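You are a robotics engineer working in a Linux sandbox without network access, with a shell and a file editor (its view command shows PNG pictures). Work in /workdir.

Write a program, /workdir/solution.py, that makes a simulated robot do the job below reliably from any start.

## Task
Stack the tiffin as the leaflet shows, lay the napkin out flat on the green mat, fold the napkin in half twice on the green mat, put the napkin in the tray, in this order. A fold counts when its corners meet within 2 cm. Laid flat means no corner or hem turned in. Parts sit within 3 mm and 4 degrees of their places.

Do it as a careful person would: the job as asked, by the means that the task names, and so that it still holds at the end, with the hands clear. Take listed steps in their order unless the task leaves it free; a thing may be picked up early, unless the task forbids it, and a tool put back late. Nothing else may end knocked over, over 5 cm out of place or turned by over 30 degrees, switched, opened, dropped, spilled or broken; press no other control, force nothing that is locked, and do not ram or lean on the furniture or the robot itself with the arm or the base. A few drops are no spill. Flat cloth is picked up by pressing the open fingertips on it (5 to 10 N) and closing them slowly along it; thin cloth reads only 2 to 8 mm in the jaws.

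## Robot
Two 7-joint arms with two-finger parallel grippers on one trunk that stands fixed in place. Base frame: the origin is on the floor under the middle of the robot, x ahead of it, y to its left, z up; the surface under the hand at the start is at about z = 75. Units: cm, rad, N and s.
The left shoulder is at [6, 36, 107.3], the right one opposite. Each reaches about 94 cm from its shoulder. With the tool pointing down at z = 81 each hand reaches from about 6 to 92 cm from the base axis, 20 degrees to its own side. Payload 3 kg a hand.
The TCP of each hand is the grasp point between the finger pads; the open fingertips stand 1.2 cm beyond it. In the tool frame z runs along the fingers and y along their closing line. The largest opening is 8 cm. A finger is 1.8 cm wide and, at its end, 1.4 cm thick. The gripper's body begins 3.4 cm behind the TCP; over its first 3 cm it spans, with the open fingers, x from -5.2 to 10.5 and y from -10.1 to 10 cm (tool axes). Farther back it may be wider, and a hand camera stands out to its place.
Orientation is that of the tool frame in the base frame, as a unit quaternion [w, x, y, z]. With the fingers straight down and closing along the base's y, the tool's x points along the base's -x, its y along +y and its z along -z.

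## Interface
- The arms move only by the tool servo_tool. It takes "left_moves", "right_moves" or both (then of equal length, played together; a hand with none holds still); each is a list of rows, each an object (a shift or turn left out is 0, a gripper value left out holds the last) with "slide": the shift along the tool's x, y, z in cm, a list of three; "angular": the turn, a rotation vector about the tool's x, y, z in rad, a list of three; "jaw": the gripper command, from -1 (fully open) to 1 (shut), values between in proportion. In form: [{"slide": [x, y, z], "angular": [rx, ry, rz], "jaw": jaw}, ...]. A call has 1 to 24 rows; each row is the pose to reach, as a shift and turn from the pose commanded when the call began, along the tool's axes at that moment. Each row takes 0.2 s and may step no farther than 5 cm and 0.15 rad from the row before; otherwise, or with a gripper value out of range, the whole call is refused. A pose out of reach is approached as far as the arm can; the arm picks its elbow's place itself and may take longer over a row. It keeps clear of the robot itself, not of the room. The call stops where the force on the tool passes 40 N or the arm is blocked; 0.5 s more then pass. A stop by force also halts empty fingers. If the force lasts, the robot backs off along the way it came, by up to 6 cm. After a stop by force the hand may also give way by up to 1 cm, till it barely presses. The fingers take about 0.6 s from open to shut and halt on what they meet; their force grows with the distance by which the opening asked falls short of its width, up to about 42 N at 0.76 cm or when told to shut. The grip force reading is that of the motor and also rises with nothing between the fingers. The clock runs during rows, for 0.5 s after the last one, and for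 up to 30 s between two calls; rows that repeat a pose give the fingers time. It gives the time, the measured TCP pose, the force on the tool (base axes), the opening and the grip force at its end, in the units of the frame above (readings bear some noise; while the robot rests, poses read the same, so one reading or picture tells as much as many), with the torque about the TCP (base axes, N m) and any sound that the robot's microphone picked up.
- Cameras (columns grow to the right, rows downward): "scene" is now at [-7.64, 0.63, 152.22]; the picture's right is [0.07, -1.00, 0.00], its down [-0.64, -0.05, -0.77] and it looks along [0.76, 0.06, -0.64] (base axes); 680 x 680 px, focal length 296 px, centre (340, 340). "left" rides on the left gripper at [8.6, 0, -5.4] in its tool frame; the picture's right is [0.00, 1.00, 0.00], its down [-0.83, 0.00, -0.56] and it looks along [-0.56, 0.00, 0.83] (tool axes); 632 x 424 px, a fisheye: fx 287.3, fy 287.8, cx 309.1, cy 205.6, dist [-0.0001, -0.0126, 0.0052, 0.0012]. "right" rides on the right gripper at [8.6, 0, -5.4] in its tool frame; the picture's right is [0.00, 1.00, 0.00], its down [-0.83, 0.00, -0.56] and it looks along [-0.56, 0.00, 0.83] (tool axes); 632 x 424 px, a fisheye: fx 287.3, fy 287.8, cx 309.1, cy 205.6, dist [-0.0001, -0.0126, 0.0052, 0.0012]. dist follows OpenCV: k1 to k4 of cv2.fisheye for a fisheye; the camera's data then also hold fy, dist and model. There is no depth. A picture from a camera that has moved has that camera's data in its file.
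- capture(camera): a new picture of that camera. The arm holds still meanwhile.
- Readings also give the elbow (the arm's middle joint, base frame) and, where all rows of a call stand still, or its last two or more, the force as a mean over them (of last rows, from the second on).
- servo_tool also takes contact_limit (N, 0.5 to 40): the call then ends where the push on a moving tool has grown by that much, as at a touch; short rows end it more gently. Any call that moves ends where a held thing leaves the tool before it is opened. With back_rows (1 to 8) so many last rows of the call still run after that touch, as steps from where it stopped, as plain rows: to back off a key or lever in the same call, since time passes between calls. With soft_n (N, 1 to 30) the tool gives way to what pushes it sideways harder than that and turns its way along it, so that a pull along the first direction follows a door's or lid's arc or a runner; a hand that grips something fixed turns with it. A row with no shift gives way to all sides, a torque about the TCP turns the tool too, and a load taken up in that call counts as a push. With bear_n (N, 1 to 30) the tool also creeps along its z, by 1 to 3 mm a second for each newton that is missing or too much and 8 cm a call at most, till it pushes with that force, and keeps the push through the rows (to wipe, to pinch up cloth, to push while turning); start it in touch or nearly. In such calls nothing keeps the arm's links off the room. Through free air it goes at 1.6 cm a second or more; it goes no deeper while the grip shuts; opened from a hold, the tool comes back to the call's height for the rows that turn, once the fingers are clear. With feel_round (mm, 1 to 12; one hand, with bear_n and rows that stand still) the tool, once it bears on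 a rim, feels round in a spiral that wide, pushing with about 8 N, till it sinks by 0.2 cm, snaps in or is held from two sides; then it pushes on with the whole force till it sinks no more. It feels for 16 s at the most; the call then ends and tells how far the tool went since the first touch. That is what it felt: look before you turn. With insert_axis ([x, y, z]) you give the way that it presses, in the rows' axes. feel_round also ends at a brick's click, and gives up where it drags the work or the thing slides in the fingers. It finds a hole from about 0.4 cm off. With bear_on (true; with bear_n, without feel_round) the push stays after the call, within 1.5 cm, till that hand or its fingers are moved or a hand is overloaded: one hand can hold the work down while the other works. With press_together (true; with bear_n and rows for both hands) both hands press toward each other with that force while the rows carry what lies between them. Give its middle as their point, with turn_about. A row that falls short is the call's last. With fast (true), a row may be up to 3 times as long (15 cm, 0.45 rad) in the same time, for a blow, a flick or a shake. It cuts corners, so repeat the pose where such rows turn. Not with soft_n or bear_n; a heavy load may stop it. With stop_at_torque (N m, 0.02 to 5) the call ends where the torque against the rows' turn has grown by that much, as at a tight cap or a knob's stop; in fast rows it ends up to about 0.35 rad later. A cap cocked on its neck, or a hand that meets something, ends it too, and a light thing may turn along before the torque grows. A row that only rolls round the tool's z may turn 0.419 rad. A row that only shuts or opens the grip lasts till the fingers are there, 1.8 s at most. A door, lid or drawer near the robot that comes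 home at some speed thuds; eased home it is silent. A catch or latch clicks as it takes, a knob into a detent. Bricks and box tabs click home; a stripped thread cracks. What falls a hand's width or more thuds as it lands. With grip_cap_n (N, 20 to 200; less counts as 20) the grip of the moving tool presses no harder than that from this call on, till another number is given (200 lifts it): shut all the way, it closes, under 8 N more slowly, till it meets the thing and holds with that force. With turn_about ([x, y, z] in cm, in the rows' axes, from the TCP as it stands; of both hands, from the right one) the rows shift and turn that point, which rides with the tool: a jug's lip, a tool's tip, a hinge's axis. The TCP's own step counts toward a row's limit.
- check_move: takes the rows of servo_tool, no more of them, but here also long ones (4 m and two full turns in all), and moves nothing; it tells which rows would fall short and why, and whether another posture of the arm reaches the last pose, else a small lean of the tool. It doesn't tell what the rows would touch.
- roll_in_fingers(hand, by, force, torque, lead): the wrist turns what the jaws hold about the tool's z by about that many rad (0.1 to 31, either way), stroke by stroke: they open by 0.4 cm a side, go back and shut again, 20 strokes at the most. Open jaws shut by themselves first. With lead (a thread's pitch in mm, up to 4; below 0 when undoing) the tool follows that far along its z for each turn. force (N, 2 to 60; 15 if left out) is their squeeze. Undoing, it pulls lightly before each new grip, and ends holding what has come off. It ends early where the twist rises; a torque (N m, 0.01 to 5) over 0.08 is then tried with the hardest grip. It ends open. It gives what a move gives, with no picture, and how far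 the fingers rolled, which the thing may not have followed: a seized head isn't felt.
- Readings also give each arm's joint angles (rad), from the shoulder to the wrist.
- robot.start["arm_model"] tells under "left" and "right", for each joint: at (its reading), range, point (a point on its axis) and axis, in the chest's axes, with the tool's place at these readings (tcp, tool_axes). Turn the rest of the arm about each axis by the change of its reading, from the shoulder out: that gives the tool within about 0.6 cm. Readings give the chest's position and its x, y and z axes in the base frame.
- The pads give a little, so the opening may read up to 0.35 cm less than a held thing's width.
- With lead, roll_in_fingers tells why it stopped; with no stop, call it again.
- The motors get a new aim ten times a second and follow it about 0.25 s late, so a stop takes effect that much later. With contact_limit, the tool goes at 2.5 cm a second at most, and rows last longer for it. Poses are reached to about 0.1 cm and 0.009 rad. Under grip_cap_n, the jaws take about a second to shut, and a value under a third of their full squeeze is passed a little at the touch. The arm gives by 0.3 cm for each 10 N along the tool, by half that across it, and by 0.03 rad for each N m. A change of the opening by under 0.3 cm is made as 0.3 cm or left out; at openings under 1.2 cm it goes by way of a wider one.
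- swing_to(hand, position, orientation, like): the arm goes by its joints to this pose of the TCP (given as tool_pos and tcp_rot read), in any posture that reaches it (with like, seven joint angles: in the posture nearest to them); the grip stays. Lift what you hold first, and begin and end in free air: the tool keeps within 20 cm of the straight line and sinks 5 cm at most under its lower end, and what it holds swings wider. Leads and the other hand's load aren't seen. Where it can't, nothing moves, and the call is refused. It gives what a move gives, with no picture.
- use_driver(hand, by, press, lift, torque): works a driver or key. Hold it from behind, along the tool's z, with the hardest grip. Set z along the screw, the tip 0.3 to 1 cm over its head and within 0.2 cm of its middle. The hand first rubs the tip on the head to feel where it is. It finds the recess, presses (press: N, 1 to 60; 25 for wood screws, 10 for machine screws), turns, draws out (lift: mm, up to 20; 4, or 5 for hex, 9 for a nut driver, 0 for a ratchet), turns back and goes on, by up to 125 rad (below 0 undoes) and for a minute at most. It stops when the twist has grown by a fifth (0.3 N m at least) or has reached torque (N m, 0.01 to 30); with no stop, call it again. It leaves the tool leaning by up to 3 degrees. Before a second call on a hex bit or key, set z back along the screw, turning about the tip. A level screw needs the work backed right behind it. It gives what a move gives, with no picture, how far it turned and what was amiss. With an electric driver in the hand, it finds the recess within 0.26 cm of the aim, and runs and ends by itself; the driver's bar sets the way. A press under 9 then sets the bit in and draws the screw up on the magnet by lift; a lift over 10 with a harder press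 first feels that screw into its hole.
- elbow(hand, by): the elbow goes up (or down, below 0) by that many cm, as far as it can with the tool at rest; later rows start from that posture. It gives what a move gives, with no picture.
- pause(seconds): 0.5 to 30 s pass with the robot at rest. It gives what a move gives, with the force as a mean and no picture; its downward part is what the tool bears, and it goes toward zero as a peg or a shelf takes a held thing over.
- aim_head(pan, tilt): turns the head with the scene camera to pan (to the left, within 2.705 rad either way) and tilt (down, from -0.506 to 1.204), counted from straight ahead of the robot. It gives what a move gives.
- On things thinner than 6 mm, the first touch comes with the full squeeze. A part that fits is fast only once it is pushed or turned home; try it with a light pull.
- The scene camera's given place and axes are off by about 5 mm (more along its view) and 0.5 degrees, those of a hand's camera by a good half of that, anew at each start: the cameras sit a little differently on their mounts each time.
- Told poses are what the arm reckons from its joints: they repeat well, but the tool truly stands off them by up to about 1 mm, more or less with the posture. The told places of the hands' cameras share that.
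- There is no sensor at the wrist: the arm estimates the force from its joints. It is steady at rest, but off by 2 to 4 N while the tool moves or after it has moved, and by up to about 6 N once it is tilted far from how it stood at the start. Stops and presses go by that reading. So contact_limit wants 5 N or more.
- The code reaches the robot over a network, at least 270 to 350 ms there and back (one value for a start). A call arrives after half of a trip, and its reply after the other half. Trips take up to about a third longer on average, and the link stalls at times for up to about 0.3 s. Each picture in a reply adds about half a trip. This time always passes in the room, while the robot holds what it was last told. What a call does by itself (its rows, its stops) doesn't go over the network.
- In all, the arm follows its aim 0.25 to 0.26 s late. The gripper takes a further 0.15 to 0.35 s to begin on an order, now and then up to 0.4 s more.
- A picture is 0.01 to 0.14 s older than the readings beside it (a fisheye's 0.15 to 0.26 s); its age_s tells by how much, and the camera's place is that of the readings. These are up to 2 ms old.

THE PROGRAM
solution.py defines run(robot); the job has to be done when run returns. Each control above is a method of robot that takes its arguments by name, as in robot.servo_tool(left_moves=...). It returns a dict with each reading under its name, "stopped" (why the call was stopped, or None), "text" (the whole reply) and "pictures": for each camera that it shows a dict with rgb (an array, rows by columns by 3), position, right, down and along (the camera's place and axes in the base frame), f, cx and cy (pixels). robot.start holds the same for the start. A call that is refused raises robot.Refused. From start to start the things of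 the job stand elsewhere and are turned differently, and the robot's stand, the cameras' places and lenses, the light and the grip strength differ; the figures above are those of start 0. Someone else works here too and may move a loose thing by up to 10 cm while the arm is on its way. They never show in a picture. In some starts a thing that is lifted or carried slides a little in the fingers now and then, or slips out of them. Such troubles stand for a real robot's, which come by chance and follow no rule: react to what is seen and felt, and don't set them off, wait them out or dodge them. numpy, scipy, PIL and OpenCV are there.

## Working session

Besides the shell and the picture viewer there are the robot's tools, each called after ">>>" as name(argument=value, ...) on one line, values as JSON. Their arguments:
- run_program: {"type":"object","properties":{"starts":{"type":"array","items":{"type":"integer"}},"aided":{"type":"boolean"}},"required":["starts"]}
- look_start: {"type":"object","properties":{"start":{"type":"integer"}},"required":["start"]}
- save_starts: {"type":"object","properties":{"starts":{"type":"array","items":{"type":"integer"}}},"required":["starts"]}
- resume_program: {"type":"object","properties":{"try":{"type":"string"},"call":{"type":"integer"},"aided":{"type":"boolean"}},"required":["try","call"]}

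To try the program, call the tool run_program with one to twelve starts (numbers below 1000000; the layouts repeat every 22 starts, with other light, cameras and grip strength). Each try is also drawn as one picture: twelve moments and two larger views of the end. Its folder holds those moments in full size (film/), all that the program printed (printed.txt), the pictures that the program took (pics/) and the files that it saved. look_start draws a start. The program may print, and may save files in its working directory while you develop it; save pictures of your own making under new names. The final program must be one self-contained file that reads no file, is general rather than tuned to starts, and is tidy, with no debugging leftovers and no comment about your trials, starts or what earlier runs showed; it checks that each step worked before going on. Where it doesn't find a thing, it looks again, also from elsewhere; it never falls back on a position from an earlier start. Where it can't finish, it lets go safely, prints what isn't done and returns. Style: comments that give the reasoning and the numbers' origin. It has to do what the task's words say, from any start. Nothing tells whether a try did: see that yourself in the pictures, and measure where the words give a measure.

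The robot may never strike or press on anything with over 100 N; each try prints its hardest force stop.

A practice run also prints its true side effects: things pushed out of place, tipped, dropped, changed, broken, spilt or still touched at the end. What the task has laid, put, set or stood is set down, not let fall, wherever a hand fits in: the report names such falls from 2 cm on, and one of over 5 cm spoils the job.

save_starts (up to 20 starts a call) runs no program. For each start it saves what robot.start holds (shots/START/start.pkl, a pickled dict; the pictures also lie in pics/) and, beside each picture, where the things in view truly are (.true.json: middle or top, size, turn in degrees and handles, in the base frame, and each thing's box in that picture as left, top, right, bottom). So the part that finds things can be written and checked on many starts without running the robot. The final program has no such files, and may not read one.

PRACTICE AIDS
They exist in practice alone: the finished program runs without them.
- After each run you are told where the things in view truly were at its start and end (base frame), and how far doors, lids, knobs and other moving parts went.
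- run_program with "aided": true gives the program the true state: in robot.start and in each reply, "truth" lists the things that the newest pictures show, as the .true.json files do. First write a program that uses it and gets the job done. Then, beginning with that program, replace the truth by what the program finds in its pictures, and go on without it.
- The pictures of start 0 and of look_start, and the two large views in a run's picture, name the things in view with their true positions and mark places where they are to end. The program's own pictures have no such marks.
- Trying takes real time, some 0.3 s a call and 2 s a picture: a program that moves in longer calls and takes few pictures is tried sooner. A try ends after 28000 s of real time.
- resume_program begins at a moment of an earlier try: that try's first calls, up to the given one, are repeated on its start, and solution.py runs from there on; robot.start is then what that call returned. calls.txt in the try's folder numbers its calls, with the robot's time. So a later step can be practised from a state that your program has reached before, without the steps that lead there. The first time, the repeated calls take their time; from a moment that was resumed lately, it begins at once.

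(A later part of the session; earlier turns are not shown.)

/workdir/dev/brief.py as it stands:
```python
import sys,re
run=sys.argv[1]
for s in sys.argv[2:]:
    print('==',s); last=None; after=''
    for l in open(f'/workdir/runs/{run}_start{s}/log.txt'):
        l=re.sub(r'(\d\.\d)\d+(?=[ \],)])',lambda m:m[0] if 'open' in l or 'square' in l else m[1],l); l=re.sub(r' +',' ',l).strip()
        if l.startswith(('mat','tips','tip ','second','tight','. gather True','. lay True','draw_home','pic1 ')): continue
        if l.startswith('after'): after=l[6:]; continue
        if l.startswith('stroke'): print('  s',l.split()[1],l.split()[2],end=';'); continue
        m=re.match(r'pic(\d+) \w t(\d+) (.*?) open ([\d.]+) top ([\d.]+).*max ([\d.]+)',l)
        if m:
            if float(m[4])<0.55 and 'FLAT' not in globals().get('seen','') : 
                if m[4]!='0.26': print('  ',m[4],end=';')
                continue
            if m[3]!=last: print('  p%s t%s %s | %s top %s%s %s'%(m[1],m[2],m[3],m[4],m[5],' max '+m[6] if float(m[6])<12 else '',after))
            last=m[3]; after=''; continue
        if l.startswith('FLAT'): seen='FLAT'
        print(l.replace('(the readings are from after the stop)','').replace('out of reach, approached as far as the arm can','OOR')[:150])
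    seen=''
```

```bash
cd /workdir; python3 dev/brief.py 071 111 85 99 101 102 108 | cut -c1-210; grep -h "FLIP" runs/071*/log.txt | sed -E 's/ +/ /g' | cut -c1-260
```

```text
== 111
VARIANT (6.2 4.0 6.8 0.0) (2.6 0.3)
> open_up
   0.33;   0.39;   0.54;> open_up
   0.45;   0.45;   0.47;> open_up
   0.37;   0.43;joints l (75.5 2.0 78.2) (0.5 1.1 -0.1 1.0 0.3 1.0 1.3) (0.4 0.1 0.8)
joints r (59.2 -8.1 81.5) (0.3 0.5 0.1 2.0 -0.1 0.5 0.0) (-1.6 0.9 1.0)
!! 395.7 ['right hand OOR: row 5 (row 5: the arm would meet the other arm; short by 0.4 cm and 0.0 rad)']
joints l (75.5 2.0 78.2) (0.5 1.1 -0.1 1.0 0.3 1.0 1.3) (-0.9 1.0 0.5)
joints r (59.3 -8.0 79.6) (0.1 0.6 0.3 2.0 -0.3 0.5 0.1) (-0.1 1.2 -0.3)
!! 398.0 ['right hand OOR: row 3 (row 3: the arm would meet the other arm; short by 1.0 cm and 0.0 rad)']
  p20 t450 79.0,0.8,0.1 57.3,0.5,2.3 52.4,-22.1,1.7 77.9,-22.5,0.5 | 0.81 top 2.3 
> turn_over
near {'left': ([55.9, -0.2 ]), 'right': ([ 52.0, -21.8])} (([ 52.2 -21.9] 0.2) ([ 78.3 -21.9] 0.6) ([79.8 0.3] 0.0))
> open_up
joints r (56.0 -19.8 76.5) (0.0 0.5 0.2 2.2 -0.3 0.3 1.6) (-2.4 -0.4 2.1)
!! 467.8 ['stopped in row 16 (right hand): the force on the tool passed its limit at 40 N ; the commanded pose is now the measured one']
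   0.37;   0.48;   0.43;GIVEUP time
== 85
VARIANT (4.7 5.0 6.8 0.0) (3.0 0.0)
> open_up
   0.44;  p13 t138 76.3,32.4,1.5 52.8,30.8,0.1 54.0,3.4,0.0 73.3,8.4,1.3 | 0.79 top 4.3 
  p14 t156 75.5,33.1,0.4 52.9,30.8,0.1 54.0,3.4,0.0 73.5,8.5,1.3 | 0.82 top 2.8 
> turn_over
near {'left': ([53.3, 30.7]), 'right': ([54.2, 3.8])} (([54.2 3.8] 0.9) ([76.3 5.4] 0.2) ([75.6 15.8] 0.2) ([77.3 33.0] 0.0) ([53.1 30.5] 0.9))
FLIP right True 163.6 from ([ 30.0 -64.0 104.2 0.0 -0. -0. ] (0.3 -1.0 -1.0 2.5 -0.8 1.4 -0.1)) to (56.3 5.9 81.4) [1.6 0. 0. ] (2.8 -1.3 -1.8 1.6 -1.
!! 180.5 ['right hand OOR: row 10 (row 10: joint 1 at its end (1 is at the shoulder); short by 0.9 cm and 0.0 rad)']
!! 187.9 ['right hand OOR: row 7 (row 7: joint 1 at its end (1 is at the shoulder); short by 0.5 cm and 0.0 rad)']
!! 188.9 ['right hand OOR: row 1 (row 1: joint 1 at its end (1 is at the shoulder); short by 0.5 cm and 0.0 rad)']
. lay False (0.2 0.2)
!! 197.6 ['right hand OOR: row 2 (row 2: joint 1 at its end (1 is at the shoulder); short by 1.8 cm and 0.0 rad)']
FLIP right False 208.3 from ([50.1 1.2 87. 1.5 0.0 -0.2] (2.8 -1.1 -1.7 1.9 -1.3 1.4 -0.0)) to (29.6 -64.0 103.7) [0. 0. 0.] (0.5 -1.4 -1.0 2.5 -1.0 1
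   0.36;   0.36;> open_up
   0.3;   0.46;joints l (75.6 31.9 78.2) (0.0 0.8 -0.0 1.5 0.2 0.8 1.0) (-0.5 0.1 1.1)
joints r (59.0 18.3 81.4) (1.0 1.0 -0.3 1.1 0.3 0.9 -0.0) (-1.4 -0.6 -0.5)
!! 306.9 ['right hand OOR: row 3 (row 3: the arm would meet the other arm; short by 1.1 cm and 0.0 rad)']
. gather False (0.2 5.4)
joints l (75.6 31.9 78.2) (0.0 0.8 -0.0 1.5 0.2 0.8 1.0) (-0.9 0.3 -0.1)
joints r (59.0 18.4 87.2) (1.1 0.9 -0.5 1.1 0.4 1.0 -0.0) (0.0 0.4 -1.0)
!! 312.2 ['right hand OOR: row 1 (row 1: the arm would meet the other arm; short by 3.2 cm and 0.0 rad)']
SWING right (1.1 0.9 -0.5 1.1 0.4 1.0 -0.0)
   0.49;   0.49;> open_up
   0.38;   0.4;> open_up
   0.42;joints l (50.3 29.7 76.5) (0.1 0.4 0.0 2.5 -0.0 0.2 1.2) (-6.1 2.2 6.6)
!! 435.0 ['stopped in row 15 (left hand): the force on the tool passed its limit at 40 N ; the commanded pose is now the measured one']
   0.42;  p25 t537 57.4,34.9,1.7 52.9,11.7,1.5 75.4,8.6,2.6 80.2,28.9,0.3 | 0.76 top 3.3 
> turn_over
near {'left': ([57.3, 35.2]), 'right': ([53. , 11.5])} (([76.6 8.4] 0.8) ([75.6 16.1] 0.0) ([76.8 23.9] 0.2) ([79.8 28.8] 0.0) ([75.4 30.8 ] 0.4) ([57
!! 577.6 ['right hand OOR: row 2 (row 2: the arm is stretched; short by 0.4 cm and 0.0 rad)']
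!! 578.6 ['right hand OOR: row 1 (row 1: the arm is stretched; short by 0.0 cm and 0.0 rad)']
  p26 t618 77.5,33.8,1.1 76.7,8.0,1.2 50.0,8.0,0.2 52.6,34.4,1.1 | 0.93 top 1.5 
square 685.42 1.0 0.28 [1.18 0.59 1.28 0.85] [1.18 0.31 0.91 0.24] 22.04
  s 33 1.2;  s 0 1.1;  p27 t662 77.4,33.7,1.3 76.4,8.0,1.1 50.0,8.0,0.2 52.5,34.7,0.8 | 0.91 top 1.4 
square 676.41 1.0 0.19 [0.46 0.79 0.94 0.55] [0.43 0.25 0.94 0.16] 13.94
GIVEUP time
== 99
VARIANT (4.7 5.0 5.0 0.0) (2.6 0.3)
> open_up
   0.36;  p13 t139 52.8,14.5,0.3 76.1,21.4,3.8 66.7,1.0,0.3 64.1,-7.2,2.2 | 0.67 top 4.1 
joints l (75.6 20.5 78.1) (0.1 0.9 0.0 1.4 0.1 0.8 1.2) (1.2 0.2 0.0)
joints r (53.6 12.6 81.4) (1.1 0.8 -0.4 1.6 0.4 0.7 0.2) (0.4 0.5 0.4)
!! 144.8 ['right hand OOR: row 2 (row 2: the arm would meet the other arm; short by 0.3 cm and 0.0 rad)']
. gather False (0.2 5.3)
joints l (75.6 20.5 78.1) (0.1 0.9 0.0 1.4 0.1 0.8 1.2) (1.2 0.3 -0.1)
joints r (53.6 12.6 81.6) (1.1 0.8 -0.4 1.6 0.4 0.7 0.2) (-0.4 -0.4 1.5)
!! 148.0 ['right hand OOR: row 1 (row 1: the arm would meet the other arm; short by 1.7 cm and 0.0 rad)']
joints l (75.6 20.5 78.1) (0.1 0.9 0.0 1.4 0.1 0.8 1.2) (1.1 0.2 -0.1)
joints r (53.6 12.6 81.6) (1.1 0.8 -0.4 1.6 0.4 0.7 0.2) (-0.4 -0.4 1.4)
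!! 149.1 ['right hand OOR: row 1 (row 1: the arm would meet the other arm; short by 3.9 cm and 0.0 rad)']
SWING right (1.1 0.8 -0.4 1.6 0.4 0.7 0.2)
  p14 t167 52.8,14.5,0.4 77.6,20.9,2.5 66.7,1.0,0.3 64.1,-7.2,2.2 | 0.69 top 3.0 
> turn_over
near {'left': ([53.1, 14.3]), 'right': ([63. , -8.2])} (([53.1 14.3] 0.9) ([63.6 -8.7] 0.3) ([77.3 -2.9] 0.3) ([79.0 17.2] 0.1) ([78.3 21.4] 0.2))
> open_up
   0.39;  p17 t262 76.4,-4.1,0.1 75.7,21.1,3.5 51.2,25.0,0.1 50.2,-1.8,-0.1 | 0.93 top 3.5 
  p18 t282 76.4,-4.1,0.1 78.2,21.7,0.4 51.3,25.0,0.1 50.2,-1.8,-0.1 | 0.96 top 1.3 
> turn_over
near {'left': ([51.6, 24.6]), 'right': ([49.6, -1.3])} (([49.6 -1.3] 0.8) ([75.9 -3.7] 0.8) ([77.9 21.8] 0.9) ([51.5 24.6 ] 0.8))
joints l (55.1 22.2 76.5) (0.2 0.5 0.0 2.3 -0.0 0.3 1.7) (-0.6 1.2 2.1)
!! 298.6 ['stopped in row 15 (left hand): the force on the tool passed its limit at 40 N ; the commanded pose is now the measured one']
  p19 t366 51.3,-2.8,0.5 51.6,24.0,0.9 77.7,24.5,0.9 77.1,-2.7,1.4 | 0.97 top 1.4 
square 716.96 1.0 0.24 [0.51 0.52 0.59 0.26] [0.37 0.52 0.59 0.22] 12.24
square 716.96 1.0 0.24 [0.51 0.52 0.59 0.26] [0.37 0.52 0.59 0.22] 12.24
> fold_across
@ gather
  p20 t383 52.8,-2.9,0.5 53.0,24.3,0.6 76.9,24.3,1.1 76.0,-2.9,1.4 | 0.89 top 1.6 
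@ sweep
   0.49;   0.5;strip [65.7 24.9 65.6 -2.1 78.5 -2.0 79.1 24.4] [27.0 12.9 26.5 13.4] [0.2 0.2 0.2 0.2] 0.58
> fold_along
fold_along left [ 0. 0. 0. -0.0 0. -0. ]
@ gather
   0.44;@ sweep
   0.25;   0.25;quarter [65.4 10.8 65.7 -2.3 78.8 -1.9 77.9 10.7] [13.2 13.1 12.7 12.5] [0.1 0.3 0.1 0.3] 0.28
is_quarter True
> put_in_tray
   0.25;tow right (38 [71.4 8.8 76.9 -0.0 0.1 -0.0] [ 61.8 -22.2 77.4 3.2 0. 0. ])
@ gather
   0.19;   0.25;   0.25;laid [ 53.0 -13.9 55.9 -26.2 67.9 -25.2 67.7 -12.2 ] [12.6 12.0 13.0 14.7] [0.3 0.0 0.4 1.0] 0.6 ([ 61.5 -18.9] 0.1)
is_quarter False
   0.25;GIVEUP time
== 101
VARIANT (6.2 4.0 6.8 0.0) (3.0 0.0)
> open_up
   0.45;   0.42;  p14 t199 49.6,9.7,1.2 76.6,12.8,0.5 78.5,-13.7,0.4 53.1,-16.1,0.8 | 0.96 top 1.3 
> turn_over
near {'left': ([49.6, 9.9]), 'right': ([ 52.8, -16.0])} (([ 53.1 -16.3] 0.6) ([ 77.6 -13.7] 0.8) ([76.5 12.5] 0.8) ([49.4 9.7] 0.9))
  p15 t280 77.7,14.0,0.9 51.4,11.8,0.1 54.3,-15.2,1.0 80.3,-12.5,0.7 | 0.97 top 1.4 
square 709.59 1.0 0.2 [0.59 0.76 0.81 0.51] [0.5 0.76 0.81 0. ] 15.4
square 709.59 1.0 0.2 [0.59 0.76 0.81 0.51] [0.5 0.76 0.81 0. ] 15.4
> turn_over
near {'left': ([51.6, 11.6]), 'right': ([ 54.2, -15.1 ])} (([ 54.4 -15.2] 0.7) ([ 80.1 -12.6] 0.6) ([78.0 13.9] 0.8) ([51.5 11.4] 0.9))
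  p16 t365 51.9,13.6,0.1 78.5,14.4,0.8 78.3,-12.9,0.1 53.0,-13.3,0.4 | 0.95 top 1.4 
square 694.68 1.0 0.2 [0.87 0.53 1.87 0.45] [0.45 0.53 1.68 0. ] 22.5
  s 32 1.8;  s 28 1.6;  p17 t407 51.9,13.6,0.1 79.0,13.8,0.8 78.3,-12.5,0.1 52.9,-13.3,0.4 | 0.95 top 1.2 
square 698.91 1.0 0.26 [0.72 0.64 1.43 0.42] [0.55 0.64 1.33 0. ] 17.72
  s 29 1.3;  p18 t430 51.9,13.6,0.1 79.0,13.8,0.8 77.9,-12.5,0.1 52.9,-13.3,0.4 | 0.95 top 1.2 
square 697.62 1.0 0.35 [0.7 0.57 1.57 0.37] [0.54 0.57 1.46 0. ] 17.02
> turn_over
near {'left': ([52.2, 13.5]), 'right': ([ 53.0, -13.2])} (([ 53.1 -13.3] 0.8) ([ 77.9 -12.8] 0.7) ([79.0 13.7] 0.9) ([52.1 13.4] 0.9))
  p19 t510 77.8,14.7,0.9 51.3,12.6,0.1 53.9,-14.7,1.0 79.3,-11.5,0.9 | 0.96 top 1.1 
square 711.89 1.0 0.28 [0.55 0.95 1.09 0.37] [0.31 0.87 1.09 0. ] 15.04
square 711.89 1.0 0.28 [0.55 0.95 1.09 0.37] [0.31 0.87 1.09 0. ] 15.04
> fold_across
@ gather
  p20 t526 77.1,14.7,0.9 52.8,12.7,0.1 55.5,-14.5,1.1 78.1,-12.1,1.4 | 0.88 top 1.4 
@ sweep
   0.49;   0.49;strip [ 64.9 15.1 64.9 -12.6 77.1 -12.2 77.8 14.1] [27.8 12.2 26.3 12.9 ] [0.8 0.9 0.1 0.2] 0.55
> fold_along
fold_along left [0. 0. 0. 0. 0. 0.]
@ gather
   0.43;@ sweep
   0.25;quarter [ 64.5 1.1 65.3 -12.4 78.4 -12.1 77.7 0.7] [13.6 13.1 12.9 13.2 ] [0.3 0.3 0.4 0.0] 0.48
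is_quarter True
GIVEUP time
== 102
VARIANT (4.7 5.0 6.8 0.0) (2.6 0.3)
> open_up
   0.33;FLIP left True 124.1 from ([ 44.3 12.2 102.0 1.4 -0.3 0. ] (-1.2 0.2 1.8 2.2 -0.0 1.2 2.0)) to (68.8 11.9 79.1) [1.5 0.3 0. ] (-2.0 -0.9 2.3 1.8 1.0 0
   0.41;FLIP left False 165.7 from ([ 75.6 12.0 100.8 1.1 0. 0. ] (-2.2 -0.8 2.3 1.2 0.6 1.3 1.1)) to (45.8 12.5 101.0) [ 1.4 -0.3 0. ] (-1.3 0.1 1.8 2.2 0.0 
FLIP left True 175.9 from ([ 45.9 11.1 102.0 1.4 -0.2 -0. ] (-1.3 0.1 1.8 2.2 -0.0 1.1 2.0)) to (70.1 11.0 79.2) [1.5 0.3 0. ] (-2.2 -0.8 2.6 1.8 0.6 
SWING left (-2.7 1.2 2.0 2.5 -0.9 1.5 -0.0)
FLIP left False 198.1 from ([ 29.7 63.8 104.0 0. -0. 0. ] (-2.7 1.2 2.0 2.5 -0.9 1.5 -0.0)) to (29.9 64.0 103.9) [0. 0. 0.] (0.2 -0.9 -0.9 2.6 -0.7 1.
  p14 t208 50.9,-13.1,0.1 75.2,-12.7,1.5 72.1,11.5,0.8 55.5,12.5,0.1 | 0.82 top 2.7 
> turn_over
near {'left': ([55.7, 12.4 ]), 'right': ([ 51.2, -12.7])} (([ 51.5 -13.0] 0.7) ([ 75.4 -14.5] 0.4) ([ 78.1 -11.5] 0.0) ([75.6 7.3] 0.0) ([74.8 11.2] 0
  p15 t294 79.5,-11.4,0.3 55.9,-10.4,0.1 52.3,14.4,0.2 78.1,14.2,0.8 | 0.95 top 1.3 
square 695.39 1.0 0.05 [1.2 2.1 1.38 0.73] [0.83 2.1 1.38 0.73] 21.22
  s 14 2.1;  s 28 1.3;  p16 t337 79.7,-11.7,0.2 56.1,-10.2,0.1 52.3,14.4,0.2 78.1,14.2,0.8 | 0.95 top 0.9 
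square 688.36 1.0 0.08 [1.05 1.91 1.15 0.82] [0.89 1.91 1.15 0.82] 20.97
> turn_over
near {'left': ([52.6, 14.4 ]), 'right': ([ 55.8, -12.2])} (([ 56.4 -12.6 ] 0.4) ([ 78.8 -11.7] 0.8) ([78.0 14.4 ] 0.7) ([52.6 14.3] 0.9))
  p17 t416 54.1,-13.9,1.2 76.6,-10.3,1.6 78.8,14.6,0.2 53.3,12.0,0.1 | 0.94 top 1.6 
square 693.3 1.0 0.23 [1.38 1.05 2.32 2.15] [1.38 1.05 2.32 2.15] 23.32
  s 28 2.3;  s 42 2.1;  s 0 1.3;  p18 t487 54.1,-13.9,1.2 78.9,-11.8,2.0 78.9,14.5,0.3 54.0,11.7,0.1 | 0.94 top 2.0 
square 688.59 1.0 0.21 [1.11 1.13 0.4 1.88] [1.11 1.13 0.4 1.88] 18.49
  s 42 1.8;FLIP left True 498.7 from ([ 30.0 63.9 104.1 -0. 0. 0. ] (0.4 -1.2 -1.0 2.5 -0.9 1.5 -0.0)) to (74.8 8.6 81.7) [-0.7 0.2 -0.1] (2.7 -1.2 -2.0 1.5 -1.2
  s 14 1.1;!! 516.0 ['left hand OOR: row 10 (row 10: joint 1 at its end (1 is at the shoulder); short by 3.6 cm and 0.0 rad)']
!! 526.9 ['left hand OOR: row 3 (row 3: joint 1, 2 at its end (1 is at the shoulder); short by 0.6 cm and 0.0 rad)']
  s 0 1.1;FLIP left False 552.7 from ([56.0 10.3 80.6 0.8 -0.0 0.0] (2.4 -1.2 -1.8 2.0 -1.4 1.2 2.0)) to (30.0 64.0 104.0) [0. 0. 0.] (0.5 -1.4 -1.0 2.5 -1.0 1.
  p19 t557 54.3,-13.1,1.4 78.9,-11.8,2.0 78.9,14.4,0.2 54.2,11.6,0.1 | 0.91 top 2.0 
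square 673.74 1.0 0.25 [1.08 1.24 0.43 1.98] [1.01 1.24 0.43 1.98] 17.79
> turn_over
near {'left': ([54.6, 12.9]), 'right': ([ 54.4, -13.0])} (([ 54.6 -13.1] 0.4) ([ 79.9 -12.0] 0.8) ([79.1 12.6] 0.0) ([77.3 14.0] 0.0) ([54.5 12.9] 0.6
FLIP right True 633.8 from ([ 72.5 -10.2 86.9 1.5 0.0 0. ] (-0.2 0.9 0.8 1.4 -0.8 1.0 -0.8)) to (29.8 -63.8 104.2) [0. 0. 0.] (-2.7 1.2 2.0 2.5 -0.9 1
SWING right (-2.7 1.2 2.0 2.5 -0.9 1.5 -0.0)
FLIP right False 639.5 from ([ 29.8 -63.8 104.2 -0. -0. -0.0] (-2.7 1.2 2.0 2.5 -0.9 1.5 -0.0)) to (29.9 -63.9 104.0) [0. 0. 0.] (-0.8 -0.5 -0.0 2.6 -
  p20 t644 78.2,-12.7,0.2 52.3,-12.3,0.1 52.2,15.2,0.5 78.1,13.2,0.4 | 0.96 top 1.0 
GIVEUP time
== 108
VARIANT (4.7 5.0 5.0 0.0) (3.0 0.0)
> open_up
   0.52;FLIP left True 98.8 from ([51.7 16.1 99.0 -0.1 -0.2 0.0] (-1.4 -0.2 1.7 2.1 0.3 1.1 0.0)) to (55.7 18.0 81.5) [0.7 0. 0. ] (-1.7 -0.7 2.1 2.2 0.9 0.7 
FLIP left False 112.3 from ([57.5 16.3 76.5 0.7 0. -0. ] (-1.8 -0.8 2.3 2.0 1.0 0.7 0.4)) to (57.6 16.1 100.6) [0.7 0. 0. ] (-1.4 -0.4 1.7 2.1 0.5 1.0
FLIP left True 126.3 from ([ 44.3 22.1 102.1 1.5 -0.5 -0. ] (-1.3 -0.5 1.4 2.1 0.5 1.6 1.4)) to (68.8 22.0 79.1) [1.5 0.3 0. ] (-2.0 -1.0 2.2 1.9 1.3 
   0.42;FLIP left False 157.2 from ([75.6 22.1 86.9 1.1 -0.0 -0.1] (-2.3 -1.0 2.2 1.4 0.9 1.2 0.8)) to (29.9 64.0 104.0) [0. 0. 0.] (-1.4 -0.5 0.5 2.6 0.3 1.0
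FLIP left True 161.9 from ([ 29.9 64.0 104.0 0. -0. -0. ] (-1.4 -0.5 0.5 2.6 0.3 1.0 -1.1)) to (63.3 10.5 99.9) [-0.1 -0.2 0.0] (-1.8 -0.7 2.0 1.6 0.6
   0.43;> open_up
FLIP left False 166.8 from ([63.3 10.5 99.9 -0.1 -0.2 0.0] (-1.8 -0.7 2.0 1.6 0.6 1.4 -0.1)) to (30.0 63.9 103.9) [0. 0. 0.] (-1.3 -0.5 0.4 2.6 0.3 1.
   0.25;FLIP left True 203.6 from ([51.7 16.1 98.9 -0.1 -0.2 0.0] (-1.3 -0.5 1.6 2.1 0.5 1.2 -0.1)) to (51.3 10.2 81.7) [ 0.6 -0.2 -0.1] (-1.6 -0.8 2.0 2.1 1.
joints l (52.3 8.6 76.7) (-1.8 -0.7 2.3 2.0 1.0 0.8 0.4) (-0.8 1.0 -2.3)
joints r (37.2 -1.2 78.8) (1.6 0.5 -0.6 2.4 0.7 0.4 -0.3) (-0.5 -0.3 0.6)
!! 213.8 ['left hand OOR: row 1 (row 1: the arm would meet the other arm; short by 1.2 cm and 0.0 rad)', 'right hand OOR: row 1 (row 1: the arm would 
joints l (51.7 9.5 82.0) (-2.1 -0.4 2.6 2.1 0.6 0.7 0.7) (1.4 1.1 -3.2)
joints r (37.3 -1.3 81.2) (1.6 0.4 -0.7 2.4 0.6 0.5 -0.3) (-1.6 1.0 -0.7)
!! 215.9 ['right hand OOR: row 2 (row 2: the arm would meet the other arm; short by 2.5 cm and 0.0 rad)']
FLIP right True 224.5 from ([37.3 -5.5 81.3 0.6 -0.0 -0. ] (1.6 0.3 -0.7 2.5 0.6 0.4 -0.3)) to (44.2 -0.9 102.0) [ 1.5 -0.0 0. ] (2.3 -0.2 -1.5 2.2 -0
   0.35;FLIP right False 252.9 from ([61.4 -5.2 99.0 0.1 -0.2 -0.0] (2.6 -1.3 -1.5 1.5 -1.1 1.7 0.9)) to (29.9 -63.9 103.8) [0. 0. 0.] (0.5 -1.4 -1.0 2.5 -1.0
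SWING left (-2.7 1.2 2.0 2.5 -0.9 1.5 -0.0)
FLIP left False 268.5 from ([ 29.9 64.0 103.9 0. 0. 0. ] (-2.7 1.2 2.0 2.5 -0.9 1.5 -0.0)) to (30.0 64.0 104.0) [0. 0. 0.] (0.2 -0.9 -0.9 2.6 -0.7 1.3
   0.35;   0.35;> open_up
FLIP right True 288.0 from ([ 30.0 -63.9 103.8 0. -0. 0.0] (0.5 -1.4 -1.0 2.5 -1.0 1.7 0.0)) to (62.3 -4.2 81.2) [1.3 0. 0. ] (2.6 -1.2 -1.9 1.7 -1.3 
!! 301.3 ['right hand OOR: row 12 (row 12: joint 1 at its end (1 is at the shoulder); short by 0.4 cm and 0.0 rad)']
!! 302.3 ['right hand OOR: row 1 (row 1: joint 1 at its end (1 is at the shoulder); short by 1.3 cm and 0.0 rad)']
FLIP right False 310.0 from ([ 64.9 -0.1 111.8 1.3 0.0 -0. ] (2.8 -1.0 -1.5 1.2 -1.0 1.7 -0.3)) to (29.7 -63.8 103.9) [0. 0. 0.] (0.5 -1.4 -1.0 2.5 -1
   0.24;   0.24;> open_up
FLIP right True 328.6 from ([ 29.7 -63.8 103.9 -0. -0. 0. ] (0.5 -1.4 -1.0 2.5 -1.0 1.7 0.0)) to (68.1 -6.6 81.4) [1.4 0. 0. ] (2.7 -1.3 -1.9 1.5 -1.3
!! 347.2 ['right hand OOR: row 14 (row 14: joint 1 at its end (1 is at the shoulder); short by 2.3 cm and 0.1 rad)']
!! 348.2 ['right hand OOR: row 1 (row 1: joint 1 at its end (1 is at the shoulder); short by 1.5 cm and 0.0 rad)']
FLIP right False 355.6 from ([ 65.5 0.3 111.8 1.3 0.0 0.0] (2.8 -1.0 -1.6 1.2 -1.0 1.6 -0.3)) to (30.1 -64.0 103.7) [0. 0. 0.] (0.5 -1.4 -1.0 2.5 -1.0
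   0.22;   0.22;> open_up
FLIP right True 374.6 from ([ 30.2 -64.0 103.7 0.0 0.0 -0. ] (0.5 -1.4 -1.0 2.5 -1.0 1.6 0.0)) to (61.3 5.0 81.6) [1.4 0. 0. ] (2.8 -1.5 -1.6 1.5 -1.5
!! 380.6 ['right hand OOR: row 3 (row 3: joint 1, 2 at its end (1 is at the shoulder); short by 0.0 cm and 0.0 rad)']
!! 382.1 ['right hand OOR: row 1 (row 1: joint 1, 2 at its end (1 is at the shoulder); short by 0.0 cm and 0.0 rad)']
!! 383.7 ['right hand OOR: row 1 (row 1: joint 1, 2 at its end (1 is at the shoulder); short by 0.0 cm and 0.0 rad)']
!! 385.2 ['right hand OOR: row 1 (row 1: joint 1, 2 at its end (1 is at the shoulder); short by 0.0 cm and 0.0 rad)']
!! 386.8 ['right hand OOR: row 1 (row 1: joint 1, 2 at its end (1 is at the shoulder); short by 0.0 cm and 0.0 rad)']
. gather False (7.9 4.1)
FLIP right False 396.9 from ([61.6 4.6 86.7 1.4 0. -0. ] (2.8 -1.4 -1.6 1.5 -1.4 1.4 -0.2)) to (29.8 -63.8 104.1) [0. 0. 0.] (0.5 -1.4 -1.0 2.5 -1.0 1
   0.22;> open_up
   0.34;   0.35;> open_up
   0.3;   0.47;joints l (75.5 21.1 78.2) (0.1 0.9 0.0 1.4 0.1 0.8 1.2) (1.2 -0.5 -2.5)
joints r (59.7 9.4 81.5) (0.6 0.8 0.0 1.5 -0.0 0.7 0.1) (-2.2 0.5 -0.1)
!! 547.9 ['right hand OOR: row 4 (row 4: the arm would meet the other arm; short by 0.3 cm and 0.0 rad)']
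joints l (75.5 21.1 78.2) (0.1 0.9 0.0 1.4 0.1 0.8 1.2) (1.1 -0.5 -2.5)
joints r (59.7 9.5 81.4) (0.6 0.8 0.0 1.5 -0.0 0.7 0.1) (-2.6 0.3 -0.4)
!! 549.0 ['right hand OOR: row 1 (row 1: the arm would meet the other arm; short by 0.8 cm and 0.0 rad)']
. gather False (0.2 5.3)
joints l (75.5 21.1 78.2) (0.1 0.9 0.0 1.4 0.1 0.8 1.2) (0.1 -0.3 -2.9)
joints r (59.6 9.4 83.3) (0.6 0.7 0.0 1.5 -0.0 0.8 0.2) (-0.2 0.7 -0.5)
!! 552.5 ['right hand OOR: row 2 (row 2: the arm would meet the other arm; short by 1.9 cm and 0.0 rad)']
joints l (75.5 21.1 78.2) (0.1 0.9 0.0 1.4 0.1 0.8 1.2) (0.2 -1.3 -3.6)
joints r (59.7 9.3 87.8) (0.5 0.7 0.2 1.5 -0.1 0.8 0.2) (-1.9 0.0 0.4)
!! 554.0 ['right hand OOR: row 2 (row 2: the arm would meet the other arm; short by 2.3 cm and 0.0 rad)']
SWING right (0.5 0.7 0.2 1.5 -0.1 0.8 0.2)
   0.49;   0.49;GIVEUP time
 FLIP left True 124.1 from ([ 44.38 12.2 102.07 1.45 -0.35 0. ] (-1.28 0.22 1.82 2.23 -0.03 1.27 2.04)) to (68.81 11.95 79.16) [1.57 0.3 0. ] (-2.02 -0.95 2.39 1.82 1.03 0.47 1.34)
 FLIP left False 165.7 from ([ 75.65 12.07 100.89 1.1 0. 0. ] (-2.27 -0.84 2.3 1.23 0.61 1.32 1.15)) to (45.88 12.57 101.01) [ 1.47 -0.3 0. ] (-1.33 0.13 1.83 2.23 0.03 1.2 1.97)
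 FLIP left True 175.9 from ([ 45.95 11.14 102.09 1.44 -0.25 -0. ] (-1.34 0.18 1.89 2.23 -0.04 1.17 2.03)) to (70.17 11.04 79.21) [1.57 0.3 0. ] (-2.27 -0.84 2.66 1.81 0.6 0.35 1.61)
 FLIP left False 198.1 from ([ 29.79 63.84 104.01 0. -0. 0. ] (-2.73 1.22 2.08 2.59 -0.96 1.52 -0.07)) to (29.98 64.06 103.98) [0. 0. 0.] (0.24 -0.96 -0.98 2.61 -0.78 1.31 -0.22)
 FLIP left True 498.7 from ([ 30.05 63.99 104.12 -0. 0. 0. ] (0.45 -1.26 -1.07 2.57 -0.99 1.56 -0.04)) to (74.87 8.67 81.72) [-0.74 0.23 -0.17] (2.72 -1.24 -2.09 1.52 -1.26 0.84 0.23)
 FLIP left False 552.7 from ([56.09 10.38 80.61 0.81 -0.02 0.02] (2.42 -1.29 -1.84 2.04 -1.41 1.23 2.06)) to (30.02 64.08 104.04) [0. 0. 0.] (0.55 -1.42 -1.08 2.55 -1.08 1.71 0.03)
 FLIP right True 633.8 from ([ 72.55 -10.24 86.98 1.58 0.03 0. ] (-0.26 0.95 0.85 1.49 -0.8 1.03 -0.8)) to (29.89 -63.88 104.25) [0. 0. 0.] (-2.72 1.22 2.08 2.58 -0.96 1.53 -0.06)
 FLIP right False 639.5 from ([ 29.89 -63.88 104.25 -0. -0. -0.01] (-2.72 1.22 2.08 2.58 -0.96 1.53 -0.06)) to (29.94 -63.98 104.02) [0. 0. 0.] (-0.86 -0.52 -0.01 2.67 -0.0 0.99 -0.86)
 FLIP left True 98.8 from ([51.76 16.13 99.03 -0.13 -0.2 0.03] (-1.42 -0.27 1.76 2.17 0.33 1.14 0.02)) to (55.78 18.06 81.54) [0.78 0. 0. ] (-1.79 -0.71 2.18 2.22 0.96 0.72 0.49)
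 FLIP left False 112.3 from ([57.59 16.32 76.55 0.79 0. -0. ] (-1.89 -0.86 2.3 2.09 1.06 0.7 0.47)) to (57.66 16.1 100.67) [0.79 0. 0. ] (-1.44 -0.48 1.71 2.1 0.56 1.04 0.76)
 FLIP left True 126.3 from ([ 44.37 22.18 102.11 1.57 -0.55 -0. ] (-1.31 -0.54 1.45 2.17 0.51 1.66 1.42)) to (68.84 22.09 79.17) [1.57 0.3 0. ] (-2.02 -1.0 2.25 1.92 1.32 0.56 1.0)
 FLIP left False 157.2 from ([75.64 22.1 86.99 1.1 -0.05 -0.11] (-2.32 -1.02 2.21 1.43 0.95 1.21 0.82)) to (29.98 64.07 104.01) [0. 0. 0.] (-1.4 -0.59 0.52 2.66 0.32 1.04 -1.13)
 FLIP left True 161.9 from ([ 29.98 64.07 104.01 0. -0. -0. ] (-1.4 -0.59 0.52 2.66 0.32 1.04 -1.13)) to (63.36 10.53 99.98) [-0.13 -0.21 0.03] (-1.89 -0.74 2.03 1.6 0.66 1.45 -0.11)
 FLIP left False 166.8 from ([63.36 10.53 99.98 -0.12 -0.21 0.03] (-1.89 -0.74 2.03 1.6 0.66 1.45 -0.11)) to (30.06 63.99 103.9) [0. 0. 0.] (-1.36 -0.58 0.49 2.66 0.31 1.03 -1.11)
 FLIP left True 203.6 from ([51.74 16.11 98.97 -0.14 -0.2 0.03] (-1.35 -0.53 1.63 2.15 0.58 1.25 -0.17)) to (51.34 10.24 81.75) [ 0.65 -0.2 -0.15] (-1.61 -0.84 2.04 2.14 1.17 1.1 0.35)
 FLIP right True 224.5 from ([37.36 -5.53 81.34 0.63 -0.05 -0. ] (1.64 0.36 -0.77 2.54 0.67 0.46 -0.36)) to (44.27 -0.92 102.01) [ 1.57 -0.05 0. ] (2.3 -0.24 -1.52 2.2 -0.24 1.0 -0.65)
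 FLIP right False 252.9 from ([61.42 -5.21 99.05 0.18 -0.2 -0.04] (2.67 -1.31 -1.52 1.54 -1.15 1.76 0.93)) to (29.97 -63.98 103.83) [0. 0. 0.] (0.54 -1.43 -1.09 2.56 -1.08 1.7 0.03)
 FLIP left False 268.5 from ([ 29.98 64.02 103.98 0. 0. 0. ] (-2.73 1.2 2.08 2.58 -0.96 1.5 -0.07)) to (30.02 64.0 104.04) [0. 0. 0.] (0.24 -0.96 -0.98 2.61 -0.78 1.3 -0.22)
 FLIP right True 288.0 from ([ 30.02 -63.95 103.82 0. -0. 0.01] (0.54 -1.43 -1.09 2.56 -1.08 1.7 0.03)) to (62.35 -4.29 81.22) [1.36 0. 0. ] (2.69 -1.26 -1.93 1.73 -1.3 1.19 -0.19)
 FLIP right False 310.0 from ([ 64.95 -0.18 111.82 1.36 0.01 -0. ] (2.85 -1.06 -1.56 1.27 -1.08 1.72 -0.33)) to (29.7 -63.83 103.93) [0. 0. 0.] (0.54 -1.44 -1.08 2.57 -1.08 1.71 0.04)
 FLIP right True 328.6 from ([ 29.75 -63.82 103.96 -0. -0. 0. ] (0.54 -1.44 -1.08 2.57 -1.08 1.71 0.04)) to (68.18 -6.68 81.49) [1.45 0. 0. ] (2.71 -1.34 -1.9 1.54 -1.31 1.26 -0.43)
 FLIP right False 355.6 from ([ 65.52 0.3 111.85 1.36 0.02 0.02] (2.86 -1.01 -1.63 1.27 -1.02 1.66 -0.35)) to (30.19 -64.06 103.74) [0. 0. 0.] (0.53 -1.4 -1.09 2.56 -1.08 1.67 0.01)
 FLIP right True 374.6 from ([ 30.22 -64.05 103.74 0.01 0.01 -0. ] (0.53 -1.4 -1.09 2.56 -1.08 1.67 0.01)) to (61.31 5.07 81.61) [1.46 0. 0. ] (2.86 -1.58 -1.67 1.53 -1.57 1.46 -0.21)
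 FLIP right False 396.9 from ([61.62 4.68 86.76 1.46 0. -0. ] (2.85 -1.47 -1.66 1.54 -1.47 1.49 -0.22)) to (29.85 -63.89 104.18) [0. 0. 0.] (0.55 -1.44 -1.08 2.56 -1.09 1.73 0.04)
 FLIP right True 163.6 from ([ 30.05 -64.05 104.23 0.01 -0. -0. ] (0.34 -1.08 -1.03 2.59 -0.88 1.41 -0.14)) to (56.39 5.99 81.46) [1.6 0. 0. ] (2.86 -1.37 -1.84 1.69 -1.39 1.29 -0.25)
 FLIP right False 208.3 from ([50.17 1.29 87. 1.55 0.06 -0.25] (2.8 -1.14 -1.78 1.91 -1.31 1.49 -0.07)) to (29.63 -64.07 103.74) [0. 0. 0.] (0.53 -1.42 -1.09 2.57 -1.08 1.7 0.03)
 FLIP left True 519.5 from ([ 44.37 22.06 102.13 1.57 -0.55 0. ] (-1.5 0.15 1.81 2.21 0.03 1.49 1.91)) to (68.61 21.97 79.12) [1.57 0.3 0. ] (-2.24 -0.82 2.52 1.96 1.0 0.35 1.14)
 FLIP left False 550.4 from ([75.56 22.07 86.96 1.1 -0.05 -0.1 ] (-2.37 -0.96 2.3 1.44 0.86 1.16 0.85)) to (30.14 64.15 103.96) [0. 0. 0.] (-1.32 -0.56 0.44 2.66 0.27 1.02 -1.08)
 FLIP left True 555.0 from ([ 30.14 64.15 103.96 0. 0. -0.01] (-1.32 -0.56 0.44 2.66 0.27 1.02 -1.08)) to (63.06 10.36 99.72) [-0.13 -0.21 0.03] (-1.92 -0.68 2.1 1.62 0.6 1.42 -0.08)
```

```bash
cd /workdir; ls; wc -l src/*.py; cat src/a_core.py
```

```text
dev
pics
runs
shots
solution.py
src
start0
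v
  159 src/a_core.py
  225 src/b_camera.py
   69 src/c_find.py
  121 src/d_cell.py
  241 src/e_tiffin.py
  194 src/f_sight.py
  246 src/g_cloth.py
  404 src/h_napkin.py
 1659 total
"""Stack the tiffin, lay the napkin flat on the mat, fold it twice and put it in the tray.

Units are cm, rad and N, in the base frame. A hand's pose is [x, y, z, yaw, tx, ty]: the TCP, the turn
about the vertical (0: closing along y, camera towards the robot) and the lean of the fingers towards
(tx, ty). Yaw is not wrapped, so that a turn always goes the way that the wrist can follow.
"""
import collections
import itertools
import math

import cv2
import numpy as np
from scipy import ndimage, optimize, spatial
from scipy.spatial.transform import Rotation

PI = math.pi
HANDS = ('left', 'right')
OTHER = {'left': 'right', 'right': 'left'}
SIDE = {'left': 1.0, 'right': -1.0}
SHOULDER = {'left': np.array([6.0, 36.0, 107.3]), 'right': np.array([6.0, -36.0, 107.3])}
TABLE = 75.0    # given with the task
MAT = 75.2      # the mat is 2 mm thick
TIP = 1.35      # the TCP stands this high over a surface when the fingertips touch it


class GiveUp(Exception):
    """A step cannot be finished."""


# ---------------------------------------------------------------- geometry

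def unit(v):
    v = np.asarray(v, float)
    return v / (np.linalg.norm(v) + 1e-12)


def heading(angle):
    return np.array([math.cos(angle), math.sin(angle)])


def bearing(v):
    return math.atan2(v[1], v[0])


def across(v):
    """v turned a quarter to the left."""
    return np.array([-v[1], v[0]])


def dist(a, b):
    return float(np.linalg.norm(np.asarray(a, float) - b))


def nearest_turn(angle, to, period=2 * PI):
    return to + (angle - to + period / 2) % period - period / 2


def pose(xy, z, yaw=0.0, lean=(0.0, 0.0)):
    return np.array([xy[0], xy[1], z, yaw, lean[0], lean[1]], float)


def shifted(p, xy=(0.0, 0.0), z=None):
    """The pose moved sideways by xy and, if given, to the height z."""
    return pose(p[:2] + xy, p[2] if z is None else z, p[3], p[4:])


def tool_axes(p):
    turn = Rotation.from_rotvec([p[5], -p[4], 0.0]) * Rotation.from_rotvec([0.0, 0.0, p[3]])
    return turn.as_matrix() * [-1.0, 1.0, -1.0]


def pose_from(position, quaternion, yaw_near):
    axes = Rotation.from_quat([*quaternion[1:], quaternion[0]]).as_matrix()
    lean = unit(axes[:2, 2]) * math.acos(np.clip(-axes[2, 2], -1, 1))
    upright = Rotation.from_rotvec([-lean[1], lean[0], 0.0]).as_matrix() @ axes
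    return pose(position, position[2], nearest_turn(bearing(-upright[:2, 0]), yaw_near), lean)


# ---------------------------------------------------------------- motion

class Arms:
    """Moves the hands through poses in the base frame."""

    def __init__(self, robot):
        self.robot = robot
        self.at = {hand: np.zeros(6) for hand in HANDS}
        self.shut = {hand: False for hand in HANDS}
        self.note(robot.start)

    def note(self, reply):
        self.reply = reply
        for hand in HANDS:
            self.at[hand] = pose_from(reply[hand + '_tool_pos'], reply[hand + '_tcp_rot'], self.at[hand][3])
        return reply

    def width(self, hand):
        return self.reply[hand + '_gripper_width']

    def holds(self, hand):
        """Shut on nothing the jaws read 0; cloth or a tin's wall keeps them 1.5 mm or more apart."""
        return self.shut[hand] and self.width(hand) > 0.05

    def play(self, rows, **options):
        """Plays {hand: [(pose, opening or None), ...]}. False if a call was stopped."""
        lead_in = self.between([self.at[hand] for hand in rows], [path[0][0] for path in rows.values()], 4.6)[:-1]
        rows = {hand: [(poses[i], None) for poses in lead_in] + list(rows[hand]) for i, hand in enumerate(rows)}
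        base = dict(self.at)
        for first in range(0, len(next(iter(rows.values()))), 24):
            moves = {}
            for hand, path in rows.items():
                axes = tool_axes(base[hand])
                moves[hand + '_moves'] = part = []
                for p, opening in path[first:first + 24]:
                    part.append({'slide': (axes.T @ (p[:3] - base[hand][:3])).tolist(),
                                 'angular': Rotation.from_matrix(axes.T @ tool_axes(p)).as_rotvec().tolist()})
                    if opening is not None:
                        part[-1]['jaw'] = float(np.clip(1 - opening / 4, -1, 1))
                        self.shut[hand] = opening == 0
                base[hand] = self.at[hand] = p
            if self.note(self.robot.servo_tool(**moves, **options))['stopped']:
                return False
        return True

    @staticmethod
    def between(start, end, step):
        """The hands' poses on the way from start to end, in steps that a row can take."""
        start, change = np.array(start), np.array(end) - start
        shift = np.linalg.norm(change[:, :3], axis=1).max()
        turn = (np.abs(change[:, 3]) + np.linalg.norm(change[:, 4:], axis=1)).max()
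        count = max(1, math.ceil(shift / step - 1e-6), math.ceil(turn / 0.14 - 1e-6))
        return [start + change * k / count for k in range(1, count + 1)]

    def move(self, ways, step=4.5, opening=None, **options):
        """Takes the hands through {hand: [pose, ...]}, in rows of up to `step` cm. True if they got there.

        The hands pass their n-th poses together. The last row is drawn out, so that the arm has
        settled when the call ends and its reading can stand for the commanded pose.
        """
        points = [np.array([self.at[hand] for hand in ways])]
        for leg in range(max(len(way) for way in ways.values())):
            points += self.between(points[-1], [way[min(leg, len(way) - 1)] for way in ways.values()], step)
        last = points[-1] - points[-2]
        if np.abs(last[:, :3]).max() > 1.0 or np.abs(last[:, 3:]).max() > 0.04:
            points[-1:] = [points[-1] - last * rest for rest in (0.4, 0.1, 0.0)]
        return self.play({hand: [(p[i], opening) for p in points[1:]] for i, hand in enumerate(ways)}, **options) \
            and all(dist(self.at[hand][:3], way[-1][:3]) < 2.0 for hand, way in ways.items())

    def go(self, hand, *way, **options):
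        return self.move({hand: way}, **options)

    def rise(self, hands, z, **options):
        return self.move({hand: [shifted(self.at[hand], z=max(z, self.at[hand][2]))] for hand in hands}, **options)

    def touch(self, hands, z):
        """Lowers the hands to z at most, 1.5 cm a second, till they meet something. True if they did."""
        return not self.move({hand: [shifted(self.at[hand], z=z)] for hand in hands}, step=0.3, contact_limit=5)

    def jaws(self, hands, *openings, **options):
        return self.play({hand: [(self.at[hand], opening) for opening in openings] for hand in hands}, **options)
```

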